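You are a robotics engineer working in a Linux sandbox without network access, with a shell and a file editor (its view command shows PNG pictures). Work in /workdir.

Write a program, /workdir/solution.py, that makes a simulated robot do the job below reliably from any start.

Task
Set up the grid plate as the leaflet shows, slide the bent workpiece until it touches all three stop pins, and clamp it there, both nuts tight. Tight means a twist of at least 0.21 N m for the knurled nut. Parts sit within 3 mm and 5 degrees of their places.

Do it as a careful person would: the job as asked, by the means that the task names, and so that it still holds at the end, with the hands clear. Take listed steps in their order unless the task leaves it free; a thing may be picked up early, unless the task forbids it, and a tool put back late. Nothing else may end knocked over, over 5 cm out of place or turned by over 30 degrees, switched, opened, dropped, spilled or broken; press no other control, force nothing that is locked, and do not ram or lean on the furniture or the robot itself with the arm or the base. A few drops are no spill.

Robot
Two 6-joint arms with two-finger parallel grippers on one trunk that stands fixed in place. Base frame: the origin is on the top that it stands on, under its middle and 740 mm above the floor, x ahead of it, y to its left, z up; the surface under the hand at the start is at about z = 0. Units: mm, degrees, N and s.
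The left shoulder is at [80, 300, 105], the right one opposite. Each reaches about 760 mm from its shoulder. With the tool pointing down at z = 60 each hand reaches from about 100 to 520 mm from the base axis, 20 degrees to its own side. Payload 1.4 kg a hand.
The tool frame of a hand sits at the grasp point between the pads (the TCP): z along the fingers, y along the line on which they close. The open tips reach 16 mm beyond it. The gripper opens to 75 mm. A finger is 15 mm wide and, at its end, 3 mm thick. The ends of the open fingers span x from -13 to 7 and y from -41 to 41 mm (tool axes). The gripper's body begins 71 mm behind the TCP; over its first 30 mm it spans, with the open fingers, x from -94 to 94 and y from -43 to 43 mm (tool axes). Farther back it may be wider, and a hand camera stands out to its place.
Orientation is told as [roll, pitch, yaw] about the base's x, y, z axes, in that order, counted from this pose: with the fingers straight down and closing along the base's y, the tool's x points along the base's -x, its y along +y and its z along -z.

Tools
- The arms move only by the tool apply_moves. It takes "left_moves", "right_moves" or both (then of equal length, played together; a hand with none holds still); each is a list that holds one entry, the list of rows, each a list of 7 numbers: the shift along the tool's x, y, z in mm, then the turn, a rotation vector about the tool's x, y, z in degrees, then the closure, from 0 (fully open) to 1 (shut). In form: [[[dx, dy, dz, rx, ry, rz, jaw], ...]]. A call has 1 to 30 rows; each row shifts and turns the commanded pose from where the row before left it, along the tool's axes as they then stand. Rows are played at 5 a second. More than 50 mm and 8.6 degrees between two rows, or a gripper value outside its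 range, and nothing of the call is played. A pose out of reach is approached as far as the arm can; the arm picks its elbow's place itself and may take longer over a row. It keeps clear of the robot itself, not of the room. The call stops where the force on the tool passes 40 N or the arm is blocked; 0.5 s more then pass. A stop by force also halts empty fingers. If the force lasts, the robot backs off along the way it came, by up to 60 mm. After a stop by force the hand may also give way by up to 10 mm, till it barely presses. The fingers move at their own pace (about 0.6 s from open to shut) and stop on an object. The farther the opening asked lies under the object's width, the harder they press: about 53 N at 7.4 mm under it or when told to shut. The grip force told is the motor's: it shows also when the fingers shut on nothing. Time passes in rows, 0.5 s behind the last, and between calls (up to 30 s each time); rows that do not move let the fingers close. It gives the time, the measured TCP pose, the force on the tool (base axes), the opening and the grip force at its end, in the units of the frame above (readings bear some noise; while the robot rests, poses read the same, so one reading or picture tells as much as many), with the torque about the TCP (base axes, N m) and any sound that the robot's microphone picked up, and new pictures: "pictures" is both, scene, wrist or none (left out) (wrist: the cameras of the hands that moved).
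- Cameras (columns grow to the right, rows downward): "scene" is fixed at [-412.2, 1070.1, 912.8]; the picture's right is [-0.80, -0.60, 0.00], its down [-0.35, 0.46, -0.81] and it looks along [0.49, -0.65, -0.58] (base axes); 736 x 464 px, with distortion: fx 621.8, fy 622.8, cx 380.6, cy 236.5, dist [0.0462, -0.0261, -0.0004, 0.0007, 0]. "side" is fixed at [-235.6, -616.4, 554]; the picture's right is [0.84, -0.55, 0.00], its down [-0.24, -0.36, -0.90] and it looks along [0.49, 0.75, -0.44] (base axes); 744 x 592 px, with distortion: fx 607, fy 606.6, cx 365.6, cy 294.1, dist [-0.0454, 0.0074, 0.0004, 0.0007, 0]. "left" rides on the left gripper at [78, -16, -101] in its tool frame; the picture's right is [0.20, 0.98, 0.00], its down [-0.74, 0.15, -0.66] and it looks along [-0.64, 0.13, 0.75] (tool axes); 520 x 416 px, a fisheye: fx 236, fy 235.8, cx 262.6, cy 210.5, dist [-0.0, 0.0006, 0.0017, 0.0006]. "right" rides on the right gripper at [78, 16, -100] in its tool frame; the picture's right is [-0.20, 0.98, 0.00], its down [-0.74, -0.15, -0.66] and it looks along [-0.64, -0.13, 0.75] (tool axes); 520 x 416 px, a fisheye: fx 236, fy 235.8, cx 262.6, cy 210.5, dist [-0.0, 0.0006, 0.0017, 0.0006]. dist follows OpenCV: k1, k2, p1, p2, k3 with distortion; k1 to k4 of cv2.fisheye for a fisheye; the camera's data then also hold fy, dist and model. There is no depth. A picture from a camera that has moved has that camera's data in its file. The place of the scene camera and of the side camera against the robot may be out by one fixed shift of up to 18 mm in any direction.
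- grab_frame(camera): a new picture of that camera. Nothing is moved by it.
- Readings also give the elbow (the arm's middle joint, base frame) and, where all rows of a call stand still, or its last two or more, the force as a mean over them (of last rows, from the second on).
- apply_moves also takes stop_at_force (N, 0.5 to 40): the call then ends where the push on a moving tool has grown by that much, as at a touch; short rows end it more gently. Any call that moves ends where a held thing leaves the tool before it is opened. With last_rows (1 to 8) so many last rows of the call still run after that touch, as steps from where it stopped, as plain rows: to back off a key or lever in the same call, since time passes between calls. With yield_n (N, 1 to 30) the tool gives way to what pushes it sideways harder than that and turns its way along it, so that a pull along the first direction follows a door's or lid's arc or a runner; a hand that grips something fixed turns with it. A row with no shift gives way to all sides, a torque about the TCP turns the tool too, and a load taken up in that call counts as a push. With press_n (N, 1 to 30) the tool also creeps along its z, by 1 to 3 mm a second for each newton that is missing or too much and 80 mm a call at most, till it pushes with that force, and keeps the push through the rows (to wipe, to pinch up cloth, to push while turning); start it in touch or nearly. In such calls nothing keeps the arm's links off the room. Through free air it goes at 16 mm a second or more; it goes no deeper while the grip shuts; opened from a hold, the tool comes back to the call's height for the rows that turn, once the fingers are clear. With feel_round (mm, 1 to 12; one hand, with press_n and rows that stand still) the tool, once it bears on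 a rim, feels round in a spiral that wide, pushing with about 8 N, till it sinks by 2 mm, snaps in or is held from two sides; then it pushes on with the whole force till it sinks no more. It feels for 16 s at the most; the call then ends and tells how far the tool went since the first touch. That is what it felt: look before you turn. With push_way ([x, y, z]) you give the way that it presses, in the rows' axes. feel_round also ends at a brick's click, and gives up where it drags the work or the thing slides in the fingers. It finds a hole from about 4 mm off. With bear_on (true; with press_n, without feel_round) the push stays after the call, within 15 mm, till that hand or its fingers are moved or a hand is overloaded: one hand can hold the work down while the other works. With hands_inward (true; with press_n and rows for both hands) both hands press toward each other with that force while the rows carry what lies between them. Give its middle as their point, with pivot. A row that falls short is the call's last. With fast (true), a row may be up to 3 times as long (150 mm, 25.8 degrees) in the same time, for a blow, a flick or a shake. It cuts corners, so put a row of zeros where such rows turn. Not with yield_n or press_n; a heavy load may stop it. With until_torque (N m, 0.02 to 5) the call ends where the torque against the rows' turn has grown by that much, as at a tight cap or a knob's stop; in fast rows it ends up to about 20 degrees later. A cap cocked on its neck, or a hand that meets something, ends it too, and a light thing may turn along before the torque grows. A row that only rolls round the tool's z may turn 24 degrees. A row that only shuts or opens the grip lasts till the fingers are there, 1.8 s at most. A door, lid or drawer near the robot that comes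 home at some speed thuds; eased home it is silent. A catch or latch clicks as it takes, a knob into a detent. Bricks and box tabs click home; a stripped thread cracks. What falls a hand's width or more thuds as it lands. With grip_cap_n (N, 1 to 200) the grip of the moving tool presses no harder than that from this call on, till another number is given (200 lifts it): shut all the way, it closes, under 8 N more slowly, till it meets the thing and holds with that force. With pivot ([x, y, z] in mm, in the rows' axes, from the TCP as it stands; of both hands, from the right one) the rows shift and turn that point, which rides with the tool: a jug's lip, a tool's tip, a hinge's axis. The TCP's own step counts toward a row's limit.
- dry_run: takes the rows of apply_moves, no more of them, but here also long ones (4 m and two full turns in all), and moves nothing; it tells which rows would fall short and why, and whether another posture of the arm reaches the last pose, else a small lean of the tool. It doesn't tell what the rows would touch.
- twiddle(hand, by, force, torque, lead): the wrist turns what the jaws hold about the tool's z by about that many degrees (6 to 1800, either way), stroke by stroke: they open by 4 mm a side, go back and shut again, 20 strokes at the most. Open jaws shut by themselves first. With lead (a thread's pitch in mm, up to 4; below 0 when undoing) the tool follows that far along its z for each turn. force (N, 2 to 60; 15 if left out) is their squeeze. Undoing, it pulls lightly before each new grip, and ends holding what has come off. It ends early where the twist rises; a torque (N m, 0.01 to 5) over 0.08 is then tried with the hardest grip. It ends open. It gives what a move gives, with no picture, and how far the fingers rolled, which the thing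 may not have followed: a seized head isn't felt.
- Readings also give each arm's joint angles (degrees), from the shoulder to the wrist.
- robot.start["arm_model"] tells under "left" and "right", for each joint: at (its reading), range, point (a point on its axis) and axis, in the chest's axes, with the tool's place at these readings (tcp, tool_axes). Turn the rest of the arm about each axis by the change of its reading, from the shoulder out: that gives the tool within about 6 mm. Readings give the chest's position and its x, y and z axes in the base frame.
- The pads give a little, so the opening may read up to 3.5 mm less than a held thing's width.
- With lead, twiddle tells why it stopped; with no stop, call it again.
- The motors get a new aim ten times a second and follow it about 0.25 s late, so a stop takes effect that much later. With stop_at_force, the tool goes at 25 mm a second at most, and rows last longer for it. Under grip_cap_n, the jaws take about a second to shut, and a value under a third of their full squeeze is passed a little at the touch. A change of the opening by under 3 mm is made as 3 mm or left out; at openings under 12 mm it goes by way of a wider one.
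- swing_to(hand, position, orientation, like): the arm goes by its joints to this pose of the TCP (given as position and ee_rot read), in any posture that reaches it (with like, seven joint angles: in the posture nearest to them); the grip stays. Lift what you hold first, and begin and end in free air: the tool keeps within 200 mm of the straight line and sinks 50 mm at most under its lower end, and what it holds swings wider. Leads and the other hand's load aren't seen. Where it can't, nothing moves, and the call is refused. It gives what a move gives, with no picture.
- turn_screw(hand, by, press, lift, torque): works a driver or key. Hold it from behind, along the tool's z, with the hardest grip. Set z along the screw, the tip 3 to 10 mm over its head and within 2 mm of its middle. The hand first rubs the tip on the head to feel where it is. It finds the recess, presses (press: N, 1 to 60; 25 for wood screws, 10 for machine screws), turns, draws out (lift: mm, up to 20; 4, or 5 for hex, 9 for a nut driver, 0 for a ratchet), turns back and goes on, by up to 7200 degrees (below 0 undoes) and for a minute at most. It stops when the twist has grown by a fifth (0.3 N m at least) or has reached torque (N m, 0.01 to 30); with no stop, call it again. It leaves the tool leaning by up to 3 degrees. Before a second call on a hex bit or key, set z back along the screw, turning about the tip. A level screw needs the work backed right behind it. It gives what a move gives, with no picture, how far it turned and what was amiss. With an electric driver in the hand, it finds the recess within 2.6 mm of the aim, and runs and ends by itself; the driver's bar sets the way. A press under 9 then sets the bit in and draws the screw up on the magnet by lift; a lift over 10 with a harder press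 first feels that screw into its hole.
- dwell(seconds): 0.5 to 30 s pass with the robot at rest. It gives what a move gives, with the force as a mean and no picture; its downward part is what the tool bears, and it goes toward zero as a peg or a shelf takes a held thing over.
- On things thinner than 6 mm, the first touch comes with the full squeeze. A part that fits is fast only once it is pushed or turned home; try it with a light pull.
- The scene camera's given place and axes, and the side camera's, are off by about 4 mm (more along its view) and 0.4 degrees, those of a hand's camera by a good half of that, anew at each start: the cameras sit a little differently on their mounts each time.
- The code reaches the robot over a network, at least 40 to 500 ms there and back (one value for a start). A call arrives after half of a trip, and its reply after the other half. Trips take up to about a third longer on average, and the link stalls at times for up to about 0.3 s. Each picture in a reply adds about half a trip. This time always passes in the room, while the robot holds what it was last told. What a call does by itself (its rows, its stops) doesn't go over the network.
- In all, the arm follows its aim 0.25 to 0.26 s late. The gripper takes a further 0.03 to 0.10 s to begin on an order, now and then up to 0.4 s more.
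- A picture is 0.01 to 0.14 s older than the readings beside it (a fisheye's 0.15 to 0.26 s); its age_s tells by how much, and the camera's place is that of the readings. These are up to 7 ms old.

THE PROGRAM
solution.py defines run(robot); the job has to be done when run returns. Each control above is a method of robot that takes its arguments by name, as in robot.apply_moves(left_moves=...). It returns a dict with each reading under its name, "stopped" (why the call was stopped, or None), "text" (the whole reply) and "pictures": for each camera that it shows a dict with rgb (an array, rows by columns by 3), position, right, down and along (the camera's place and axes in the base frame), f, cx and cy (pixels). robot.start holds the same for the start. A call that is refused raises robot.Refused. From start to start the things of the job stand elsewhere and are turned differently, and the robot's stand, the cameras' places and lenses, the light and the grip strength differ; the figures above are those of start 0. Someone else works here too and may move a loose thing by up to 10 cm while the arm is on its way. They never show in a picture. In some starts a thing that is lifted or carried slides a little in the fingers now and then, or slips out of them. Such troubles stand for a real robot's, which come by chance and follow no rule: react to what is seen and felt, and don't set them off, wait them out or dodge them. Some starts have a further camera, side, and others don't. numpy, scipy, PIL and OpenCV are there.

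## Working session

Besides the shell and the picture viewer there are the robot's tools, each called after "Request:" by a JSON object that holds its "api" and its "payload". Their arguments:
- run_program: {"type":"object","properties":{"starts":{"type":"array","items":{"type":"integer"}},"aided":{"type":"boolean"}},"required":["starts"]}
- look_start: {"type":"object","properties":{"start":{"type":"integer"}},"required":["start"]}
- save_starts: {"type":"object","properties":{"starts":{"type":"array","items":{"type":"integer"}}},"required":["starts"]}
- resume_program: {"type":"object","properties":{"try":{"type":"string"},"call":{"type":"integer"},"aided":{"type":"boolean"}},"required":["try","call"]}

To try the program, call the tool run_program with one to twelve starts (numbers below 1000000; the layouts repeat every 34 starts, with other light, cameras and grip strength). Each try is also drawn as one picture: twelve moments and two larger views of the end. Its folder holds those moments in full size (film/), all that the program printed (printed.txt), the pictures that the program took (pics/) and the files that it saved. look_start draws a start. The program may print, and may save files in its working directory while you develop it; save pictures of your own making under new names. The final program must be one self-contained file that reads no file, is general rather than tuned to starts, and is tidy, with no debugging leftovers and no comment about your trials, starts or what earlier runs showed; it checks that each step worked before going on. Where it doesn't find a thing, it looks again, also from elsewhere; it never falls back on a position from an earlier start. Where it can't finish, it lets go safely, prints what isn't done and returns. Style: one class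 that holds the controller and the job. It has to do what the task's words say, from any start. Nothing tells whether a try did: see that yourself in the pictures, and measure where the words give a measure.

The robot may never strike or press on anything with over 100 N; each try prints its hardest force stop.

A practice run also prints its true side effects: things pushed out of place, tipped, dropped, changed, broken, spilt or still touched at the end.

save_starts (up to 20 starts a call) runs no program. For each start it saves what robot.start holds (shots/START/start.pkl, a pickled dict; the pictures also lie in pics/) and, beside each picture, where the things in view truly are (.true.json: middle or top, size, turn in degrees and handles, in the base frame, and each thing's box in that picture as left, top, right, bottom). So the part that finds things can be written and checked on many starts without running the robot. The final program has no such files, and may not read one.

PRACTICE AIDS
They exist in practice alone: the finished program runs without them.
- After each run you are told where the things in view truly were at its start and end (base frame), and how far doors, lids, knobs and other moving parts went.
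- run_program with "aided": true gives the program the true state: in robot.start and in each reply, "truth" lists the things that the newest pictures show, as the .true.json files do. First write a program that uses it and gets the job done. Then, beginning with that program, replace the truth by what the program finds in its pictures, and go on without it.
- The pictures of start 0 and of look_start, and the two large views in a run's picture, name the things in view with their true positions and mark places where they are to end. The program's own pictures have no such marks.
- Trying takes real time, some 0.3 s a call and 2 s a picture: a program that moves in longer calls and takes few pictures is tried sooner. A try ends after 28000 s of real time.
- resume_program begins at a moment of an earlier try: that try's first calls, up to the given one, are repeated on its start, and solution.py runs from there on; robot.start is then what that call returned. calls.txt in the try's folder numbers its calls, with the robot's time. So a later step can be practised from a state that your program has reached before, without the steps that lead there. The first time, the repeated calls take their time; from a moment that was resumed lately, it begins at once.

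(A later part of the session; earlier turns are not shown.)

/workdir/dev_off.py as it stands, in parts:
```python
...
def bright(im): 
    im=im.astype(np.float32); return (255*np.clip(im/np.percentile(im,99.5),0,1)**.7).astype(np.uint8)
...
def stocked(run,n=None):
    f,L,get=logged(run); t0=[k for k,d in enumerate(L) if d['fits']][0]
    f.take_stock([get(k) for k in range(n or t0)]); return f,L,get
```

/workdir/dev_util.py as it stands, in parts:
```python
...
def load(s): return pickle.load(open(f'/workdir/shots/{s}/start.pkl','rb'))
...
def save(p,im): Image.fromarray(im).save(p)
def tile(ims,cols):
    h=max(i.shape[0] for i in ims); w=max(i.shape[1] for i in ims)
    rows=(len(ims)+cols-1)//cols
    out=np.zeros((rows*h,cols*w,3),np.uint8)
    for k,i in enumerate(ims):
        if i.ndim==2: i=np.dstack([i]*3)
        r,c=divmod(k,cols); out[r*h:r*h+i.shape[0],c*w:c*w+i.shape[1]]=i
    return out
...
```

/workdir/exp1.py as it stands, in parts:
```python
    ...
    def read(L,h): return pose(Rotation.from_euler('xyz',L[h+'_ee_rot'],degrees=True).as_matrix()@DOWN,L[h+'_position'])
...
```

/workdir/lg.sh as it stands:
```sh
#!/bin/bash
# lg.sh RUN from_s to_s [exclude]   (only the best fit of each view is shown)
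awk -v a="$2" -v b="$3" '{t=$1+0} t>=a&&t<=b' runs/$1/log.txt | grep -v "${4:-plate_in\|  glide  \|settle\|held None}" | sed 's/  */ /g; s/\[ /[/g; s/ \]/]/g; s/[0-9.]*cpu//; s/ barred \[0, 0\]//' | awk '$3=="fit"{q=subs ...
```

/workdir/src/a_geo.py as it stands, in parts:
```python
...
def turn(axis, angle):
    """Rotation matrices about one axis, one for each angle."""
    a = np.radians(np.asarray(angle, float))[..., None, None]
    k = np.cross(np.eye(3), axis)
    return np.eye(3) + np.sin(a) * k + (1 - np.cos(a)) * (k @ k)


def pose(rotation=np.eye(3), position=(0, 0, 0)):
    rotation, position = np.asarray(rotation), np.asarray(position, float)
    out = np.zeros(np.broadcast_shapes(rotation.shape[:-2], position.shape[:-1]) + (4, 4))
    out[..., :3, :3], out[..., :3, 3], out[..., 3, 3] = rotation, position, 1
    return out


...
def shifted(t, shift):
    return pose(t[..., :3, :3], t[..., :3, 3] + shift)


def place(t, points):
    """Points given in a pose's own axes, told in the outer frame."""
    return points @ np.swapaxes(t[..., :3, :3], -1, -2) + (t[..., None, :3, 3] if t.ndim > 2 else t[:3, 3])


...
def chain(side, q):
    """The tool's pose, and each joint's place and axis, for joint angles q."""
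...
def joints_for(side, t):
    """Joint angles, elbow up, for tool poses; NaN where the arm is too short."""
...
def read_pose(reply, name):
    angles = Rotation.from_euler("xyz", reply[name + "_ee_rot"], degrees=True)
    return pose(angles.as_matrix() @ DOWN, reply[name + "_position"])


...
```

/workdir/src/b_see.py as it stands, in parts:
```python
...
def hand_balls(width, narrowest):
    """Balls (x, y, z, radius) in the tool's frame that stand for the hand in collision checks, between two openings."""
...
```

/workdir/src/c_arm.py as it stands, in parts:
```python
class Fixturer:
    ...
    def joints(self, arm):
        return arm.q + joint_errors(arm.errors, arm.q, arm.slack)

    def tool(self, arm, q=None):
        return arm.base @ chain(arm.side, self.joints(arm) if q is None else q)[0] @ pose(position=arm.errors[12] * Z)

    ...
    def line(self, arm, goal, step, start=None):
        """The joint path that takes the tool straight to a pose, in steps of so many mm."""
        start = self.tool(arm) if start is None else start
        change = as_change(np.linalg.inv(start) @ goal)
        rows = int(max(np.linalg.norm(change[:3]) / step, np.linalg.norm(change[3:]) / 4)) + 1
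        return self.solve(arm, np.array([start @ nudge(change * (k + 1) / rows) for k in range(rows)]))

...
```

View /workdir/tmp/a.png

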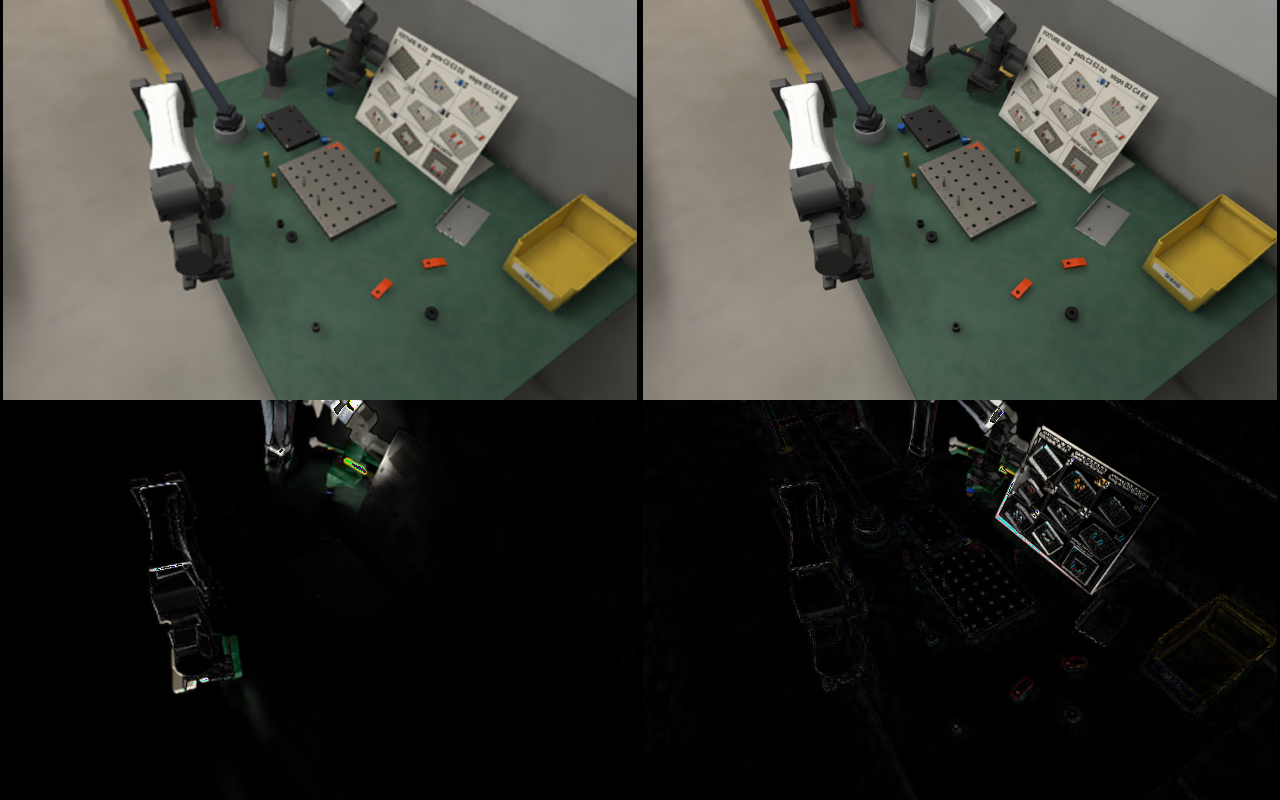

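```bash
cd /workdir && python - <<'EOF'
exec(open('/workdir/dev_off.py').read())
f,L,get=stocked('022_start2',20); a=f.arms[0]
J=json.load(open('runs/024_start2/pics/086_scene.json')); print({k:v for k,v in J.items() if k not in('right','down','along')})
im=cv2.imread('runs/024_start2/pics/086_scene.png')[...,::-1]
R=np.array([J['right'],J['down'],J['along']]); K=np.array([[J['f'],0,J['cx']],[0,J['fy'],J['cy']],[0,0,1]])
pr=lambda P: cv2.projectPoints((P-J['position'])@R.T,np.zeros(3),np.zeros(3),K,np.array(J['dist']))[0][:,0]
t=shifted(f.tool(a,np.array([-12,17,23,-24,0,-3.])),16*Z); c=pr(t[None,:3,3]+60*Z)[0]; k=6
A=cv2.warpAffine(bright(im),np.array([[k,0,400-k*c[0]],[0,k,350-k*c[1]]]),(800,700),flags=cv2.INTER_CUBIC)
for p in (pr(place(t,hand_balls(25,25)[:,:3]))-c)*k+[400,350]: cv2.circle(A,(int(p[0]),int(p[1])),2,(255,0,255),-1)
B=cv2.resize(bright(cv2.imread('runs/024_start2/film/11_191s.png')[0:140,290:450,::-1]),(800,700),interpolation=cv2.INTER_CUBIC)
save('tmp/a.png',tile([A,B],2))
EOF
```

```text
{'position': [536.7, -876.7, 905.8], 'f': 467.9, 'cx': 380.6, 'cy': 236.5, 'fy': 468.7, 'dist': [0.0462, -0.0261, -0.0004, 0.0007, 0], 'model': 'radial', 'age_s': 0.033}
```

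View /workdir/tmp/a.png

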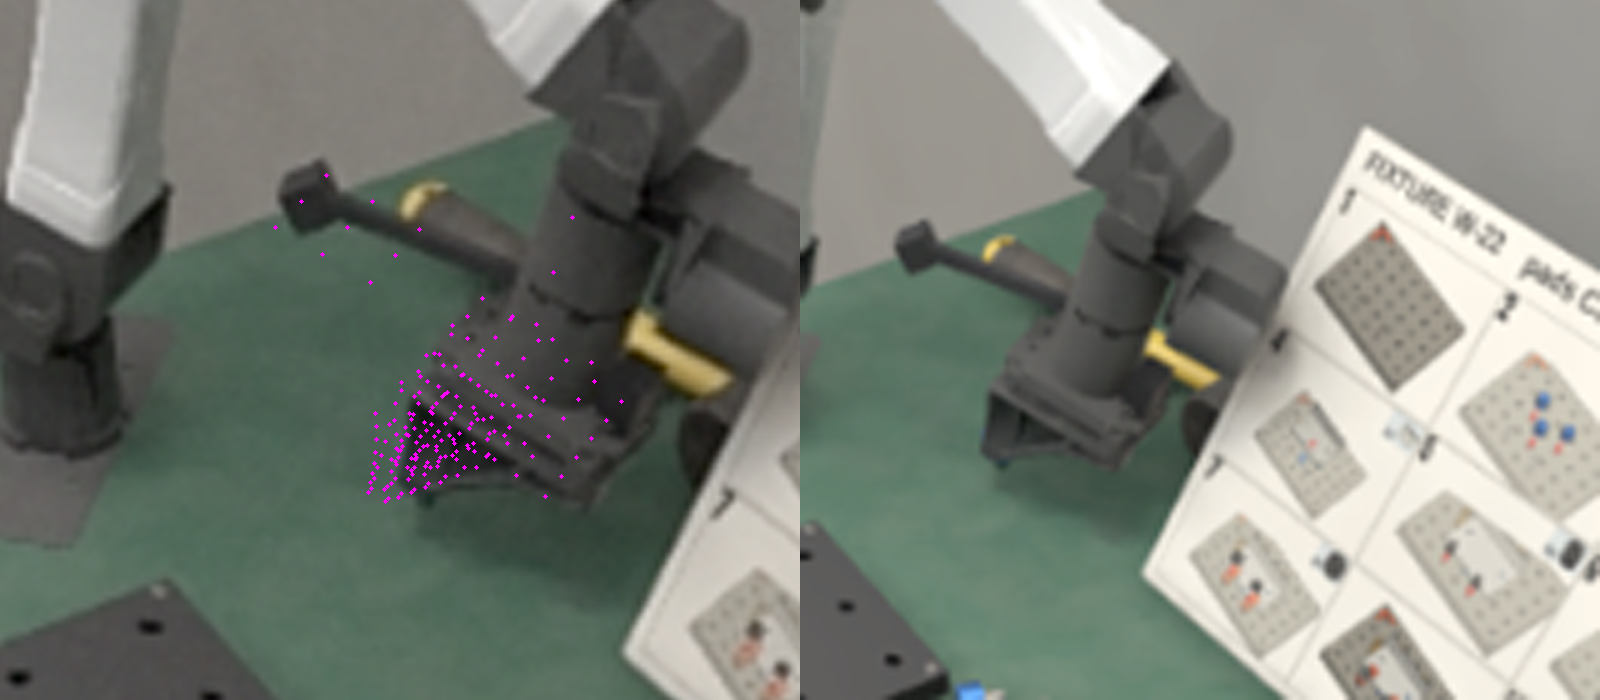

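```bash
cd /workdir && cat > t_motor.py <<'EOF'
exec(open('/workdir/dev_off.py').read())
ims=[]
for s,cam,name in ((0,'side','right'),(0,'scene','left'),(2,'scene','right'),(5,'scene','left'),(7,'scene','right'),(4,'scene','right')):
    st=pickle.load(open(f'shots/{s}/start.pkl','rb')); J=st['pictures'].get(cam)
    if J is None: continue
    R=np.array([J['right'],J['down'],J['along']]); K=np.array([[J['f'],0,J['cx']],[0,J['fy'],J['cy']],[0,0,1]])
    pr=lambda P: cv2.projectPoints((P-J['position'])@R.T,np.zeros(3),np.zeros(3),K,np.array(J['dist']))[0][:,0]
    q=joints_for(SIDE[name],read_pose(st,name)); tool,joints,axes=chain(SIDE[name],q)
    W=pose(turn(Z,q[0])@turn(Y,q[1:4].sum()),joints[4]); c=pr(W[None,:3,3]+[30,0,-20])[0]; k=np.linalg.norm(J['position']-joints[4])/J['f']*1.35
    A=cv2.warpAffine(bright(J['rgb']),np.array([[k,0,260-k*c[0]],[0,k,260-k*c[1]]]),(520,520),flags=cv2.INTER_CUBIC)
    to=lambda P:(pr(place(W,np.array(P,float)))-c)*k+260
    for x in range(0,141,20): p=to([[x,0,0]])[0]; cv2.circle(A,(int(p[0]),int(p[1])),2,(255,0,255),-1)
    for b in BOXES:
        P=to(box(*b))
        for i in range(8):
            for j in (1,2,4):
                if i^j>i: cv2.line(A,tuple(P[i].astype(int).tolist()),tuple(P[i^j].astype(int).tolist()),(255,255,0),1)
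    ims.append(A)
save('tmp/a.png',tile(ims,3))
EOF
python -c "BOXES=[]; exec(open('t_motor.py').read())"
```

```text
(no output)
```

View /workdir/tmp/a.png

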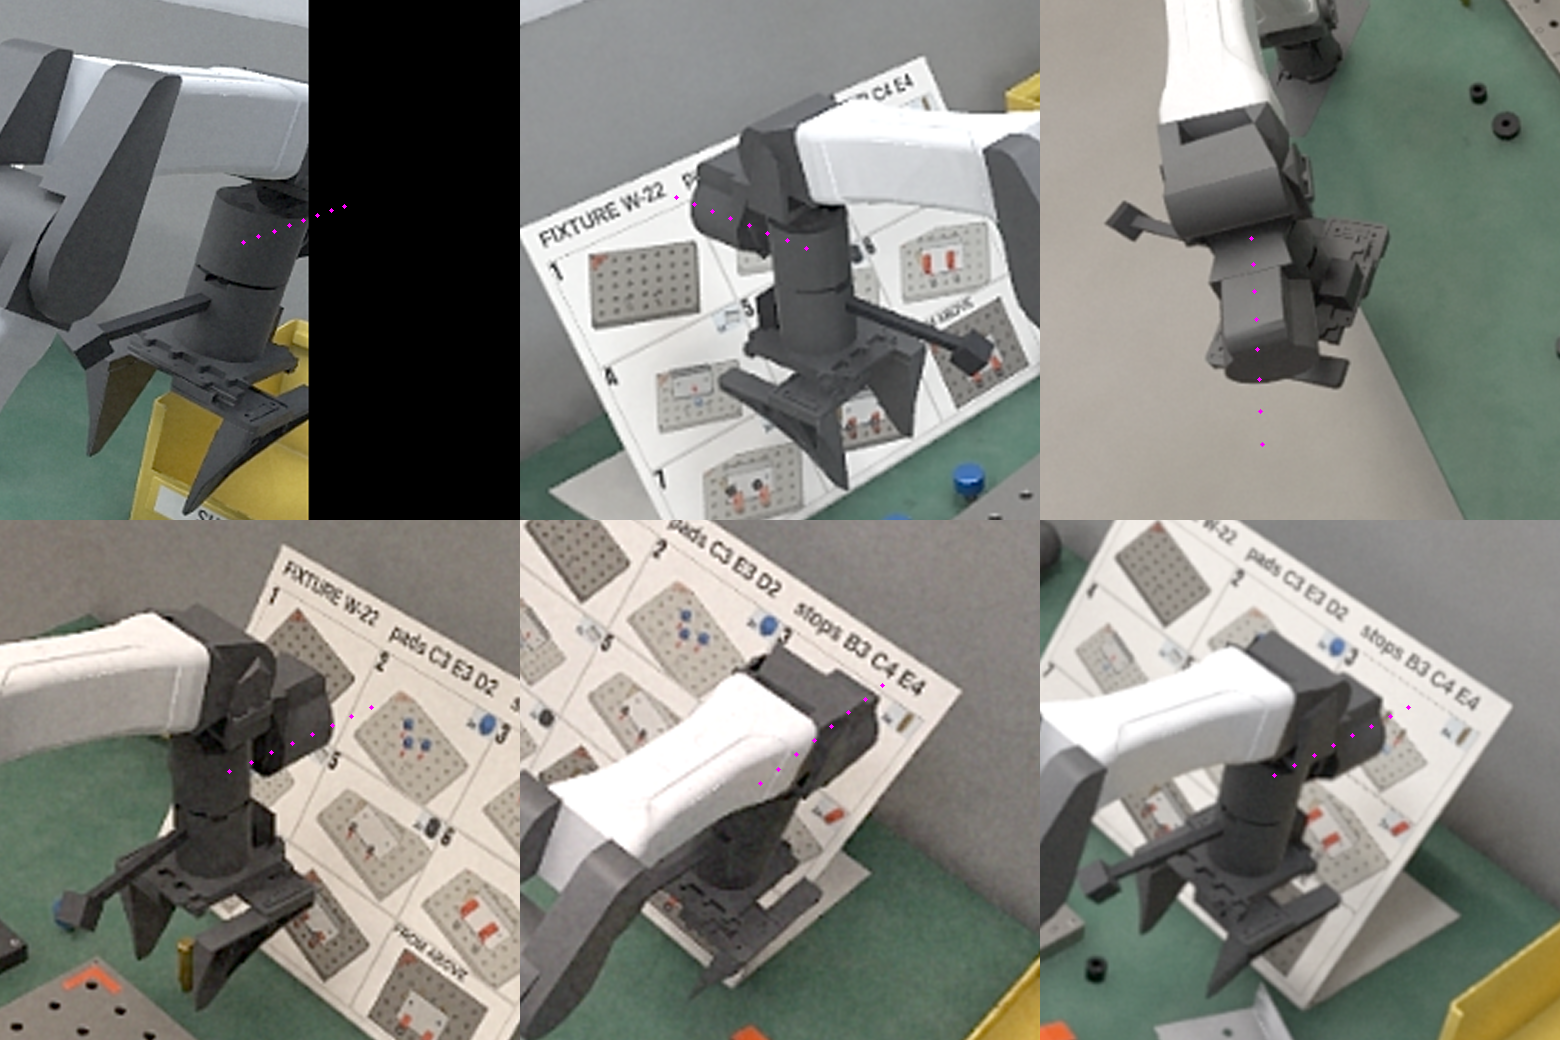

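```bash
cd /workdir && W=200 ./lg.sh 022_start2 133 170 'plate_in\|settle'; W=200 ./lg.sh 022_start1 0 3000 'plate_in\|settle\|glide  ' | awk '/installed pin E4/{f=1} f' | head -32
```

```text
149s #50 identify [20] pad 0.41 [293.5 23.2 12.8] t90 y174 | pad 0.33 [293.8 25.1 13.1] t98 y-17 
153s #52 identify [20, 21] pad 0.46 [294.6 24.5 12.8] t90 y-105 
153s #52 plan pad right cost 16.6 stop None [315.7 20.2 12.8] axis [-1. 0.2 0.] toolz [0.1 -0. -1.] q [52. 33. -3. -32. -6. -63.] skew 0 
170s #55 fit v22 pad q=0.36 [0.6 -0.4 -0.1 0. 0.1 0.5 -0.2] at [295.2 24. 12.7]
170s #55 grasp False w 42.0 False
532s #327 === installed pin E4
536s #329 identify [60] workpiece 0.42 [489.7 3.6 2.1] t1 y15 | workpiece 0.42 [471.5 -4.2 33.1] t23 y92 
544s #331 identify [60, 61] workpiece 0.50 [486.9 5.3 1.4] t0 y13 | workpiece 0.33 [494.2 15. 1.3] t0 y59 
544s #331 plan workpiece left cost 6.4 stop None [486.9 5.3 0.4] axis [0. -0. 1.] toolz [0.2 0.1 -1.] q [-31. 51. -36. -25. 10. 42.] skew 0 barred [53, 0] 
548s #333 fit v62 workpiece q=0.96 [1.2 -2.3 -0.6 -0.7 -0.1 -3.1 0.] at [488.1 3. 0.8]
554s #337 grasp True w 1.8 [6.2 -44. 27.7]
556s #338 plan workpiece held left cost 0.8 stop D3 [287.3 274.1 37.] axis [0. 0. 1.] toolz [0. -0.3 -1.] q [-4. 3. 25. -29. -16. -86.] skew 0 barred [53, 0] 
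561s #340 fit v63 workpiece q=0.93 [-0.5 0.4 0.4 0.4 -0.1 -0.3 -0.1] at [287. 272.6 93.9]
567s #344 put D3 grip [5.5 -43.9 27.8]
570s #347 fit v64 workpiece q=0.99 [4. 0. -0.9 -0.1 0.1 -0.3 0.1] at [291.6 274.5 37.7]
570s #347 offset 64 [0. 4. -0.9 -0.1 -0.1 -0.3]
574s #349 fit v65 workpiece q=0.97 [4.4 1.3 -0.4 -0.2 0.3 -0.2 0.] at [291.6 275.9 38.1]
574s #349 offset 65 [-1.3 4.4 -0.4 -0.3 -0.2 -0.2]
578s #351 fit v66 workpiece q=0.97 [3.9 1.7 -0.8 -0.6 -0.4 -0.3 -0.1] at [291. 275.9 37.8]
578s #351 offset 66 [-1.7 3.9 -0.8 0.4 -0.6 -0.3]
578s #351 SITS FAILED workpiece
581s #353 identify [67] workpiece 0.64 [329.2 240.2 24.1] t1 y-91 | workpiece 0.51 [337. 247.5 26.] t2 y-0 
581s #353 plan workpiece left cost 12.2 stop None [329.2 240.2 23.1] axis [0. 0. 1.] toolz [-0. -0.4 -0.9] q [-5. 13. 17. -31. -23. -85.] skew 0 barred [53, 0] 
589s #355 fit v68 workpiece q=0.51 [1.5 0.3 2.3 0.7 0.5 0.7 -0.1] at [330.7 240.6 26.4]
589s #355 grasp False w 17.8 False
591s #357 identify [69] workpiece 0.59 [339.8 228.4 24.4] t1 y-179 | workpiece 0.54 [316.5 231.9 38.5] t0 y-90 
595s #359 identify [69, 70] workpiece 0.49 [358. 260.5 3.] t2 y-0 | workpiece 0.47 [339.8 228.4 24.4] t1 y-179 
595s #359 plan workpiece None barred [53, 0] 
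595s #359 PINCH workpiece None 
600s #361 identify [71] workpiece 0.59 [394.2 220.2 1.6] t0 y90 | workpiece 0.52 [343.1 228.2 23.4] t0 y-180 
605s #362 GO FAILED left [-27.2 -6.2 42.7 -54.2 44.6 64.5] [-27.1 -7. 41. -56.9 49.2 63.2]
607s #364 identify [71, 72] workpiece 0.44 [394.2 220.2 1.6] t0 y90 | workpiece 0.43 [343.1 228.2 23.4] t0 y-180 
607s #364 plan workpiece None barred [53, 0] 
607s #364 PINCH workpiece None 
612s #365 GO FAILED left [-10.7 20.8 5.4 -37. 2.1 10.5] [-10.1 21.9 9.1 -34.5 -0.4 10.8]
614s #367 identify [73] workpiece 0.45 [346.2 252.7 23.3] t0 y1 | workpiece 0.36 [366. 252.2 24.] t1 y91 
618s #369 identify [73, 74] workpiece 0.42 [367.8 276.8 24.5] t1 y92 | workpiece 0.38 [344.7 284.5 23.5] t1 y-0 
```

```bash
cd /workdir && W=190 ./lg.sh 022_start25 686 857 'plate_in\|settle' | cut -c1-190
```

```text
688s #353 identify [80] nut 0.77 [172.1 -518.7 11.] t0 y0 | nut 0.76 [175.3 -520.7 6.1] t180 y-180 
694s #355 identify [80, 81] nut 0.75 [172.1 -518.7 11.] t0 y0 | nut 0.68 [175.3 -520.7 6.1] t180 y-180 
694s #356 plan nut right cost 7.4 stop None [172.1 -518.7 0.] axis [-0. -0. 1.] toolz [0. 0. -1.] q [-61. 9. 29. -38. -1. 1.] skew 0 
700s #358 fit v82 nut q=0.95 [-0.1 1.1 -1.2 -0. 0. -0. 0.2] at [172. -517.6 9.8]
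705s #361 grasp True w 28.4 [-1.4 0. 23.]
705s #362 apply_moves | right joints allow a turn about the tool's z of: [130.0, -120.0] stopped in row 4 (right hand): the held thing left the tool; the commanded pose is now the measured o
707s #362 glide stopped in row 4 (right hand): the held thing left the tool; the commanded pose is now the measured one [0.1 -0.4 -0.8] F [-0.1 0.3 -0.6] w 0.0
711s #364 DROPPED [172.9 -516.4 84.1]
712s #366 recognise [83] nut 0.65 [180.1 -550.4 6.] t180 y180 
716s #368 identify [84] nut 0.75 [181.9 -552.4 6.] t180 y-180 | nut 0.57 [178.4 -550. 14.7] t90 y-7 
716s #370 plan nut right cost 31.0 stop None [181.9 -552.4 17.] axis [0. 0. -1.] toolz [0.4 0.4 -0.8] q [-86. 35. 11. -19. 26. -43.] skew 0 
723s #372 fit v85 nut q=1.00 [-4.2 3.9 1.7 0.2 -0.2 0. 0.2] at [177.7 -548.5 7.7]
729s #376 grasp True w 28.4 [6.3 0. 3.5]
730s #377 glide [1.2 -2.5 -4.2] F [0.3 1.1 -3.] w 28.4
730s #379 plan nut held right cost 22.6 stop None [174.5 110.5 14.7] axis [0.5 0.9 0.] toolz [0.4 0.7 -0.6] q [78. 13. 40. -103. -13. -13.] skew 0 
743s #382 fit v86 nut q=1.00 [0.2 -0.1 -1.9 0.6 0.5 -0.5 0.4] at [178.2 117.7 30.3]
746s #385 glide [-0.3 0. -0.9] F [-0.7 0.9 2.5] w 28.4
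747s #386 glide [0.1 0.6 0.6] F [0.3 0.1 2.9] w 28.4
747s #386 put None grip [6.5 -0.2 1.6]
761s #391 identify [87] nut 0.57 [176.8 122.1 14.7] t90 y73 | sleeve 0.56 [180.2 124.4 9.5] t90 y-27 
770s #394 identify [87, 88] nut 0.70 [176.8 122.1 14.7] t90 y73 | nut 0.63 [177.8 125.5 14.7] t90 y-102 
780s #397 plan nut right cost 15.9 stop None [180.3 132.6 14.8] axis [-0.3 -0.9 -0.] toolz [0.3 0.8 -0.6] q [75. 13. 41. -106. -2. -3.] skew 0 
786s #399 fit v89 nut q=0.81 [0.3 -0.3 -1.8 -0.2 0.1 -3.6 0.1] at [177.2 121.9 12.9]
792s #404 grasp True w 29.5 [-4.9 -0. 19.]
794s #405 glide [0.7 -2.3 -6.8] F [-0.4 -0.7 -4.1] w 29.5
794s #406 plan nut held right cost 8.6 stop None [220. -480. 0.] axis [0. 0. 1.] toolz [0.2 0.6 -0.8] q [-68. 33. 14. -16. 20. -32.] skew 0 
794s #407 apply_moves | right joints allow a turn about the tool's z of: [110.0, -120.0] stopped in row 6 (right hand): the held thing left the tool; the commanded pose is now the measured o
798s #407 GO FAILED right [-67.8 31.3 12.5 -13.2 19.7 -32.] [63.9 5.9 30.3 -84.4 -2.6 -7.5]
800s #408 glide [-0.4 -1.6 -1.8] F [-0.6 0.7 -3.8] w 0.0
800s #408 PUT FAILED None grip [-4.9 -0. 19.]
803s #410 DROPPED [240.3 65.7 153.3]
813s #413 recognise [90] nut 0.76 [163.7 38.2 11.] t0 y0 | sleeve 0.18 [218. 358.9 9.4] t90 y15 
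818s #415 identify [91] nut 0.67 [164.9 38.9 11.] t0 y-0 | nut 0.67 [169. 36.9 6.] t180 y180 
824s #417 identify [91, 92] nut 0.70 [164.8 38.9 11.] t0 y-0 | nut 0.64 [169. 36.9 6.] t180 y180 
832s #419 plan nut right cost 7.4 stop None [164.8 38.9 0.] axis [-0. 0. 1.] toolz [0. -0. -1.] q [73. 32. -3. -29. 1. 2.] skew 0 
838s #421 fit v93 nut q=0.91 [0.6 0.6 0.6 0. -0. -0.1 -0.] at [165.4 39.5 11.6]
843s #424 grasp True w 28.4 [-0.9 -0. 20.1]
844s #425 glide [-0.2 -0. -3.8] F [0.4 -1.3 -3.3] w 28.4
844s #426 plan nut held right cost 3.1 stop E1 [228. -261.1 49.] axis [0. 0. 1.] toolz [-0. 0. -1.] q [11. -8. 36. -26. 0. -11.] skew 0 
848s #428 fit v94 nut q=0.76 [-0.1 0.1 2. 0.2 -2.4 0.1 0.] at [227.1 -263.6 89.3]
850s #429 glide [-0.7 0.4 1.1] F [-1. 1.6 2.] w 28.4
854s #433 glide [0.6 0.7 6.2] F [4.2 -1.3 8.2] w 28.4
856s #434 glide [-0.1 0.1 3.3] F [1.3 -0.6 5.7] w 28.4
856s #434 SEAT nut 1 lean 4 (0.4,0.1>-5.8)
856s #434 put E1 grip [-1.8 0. 22.]
```

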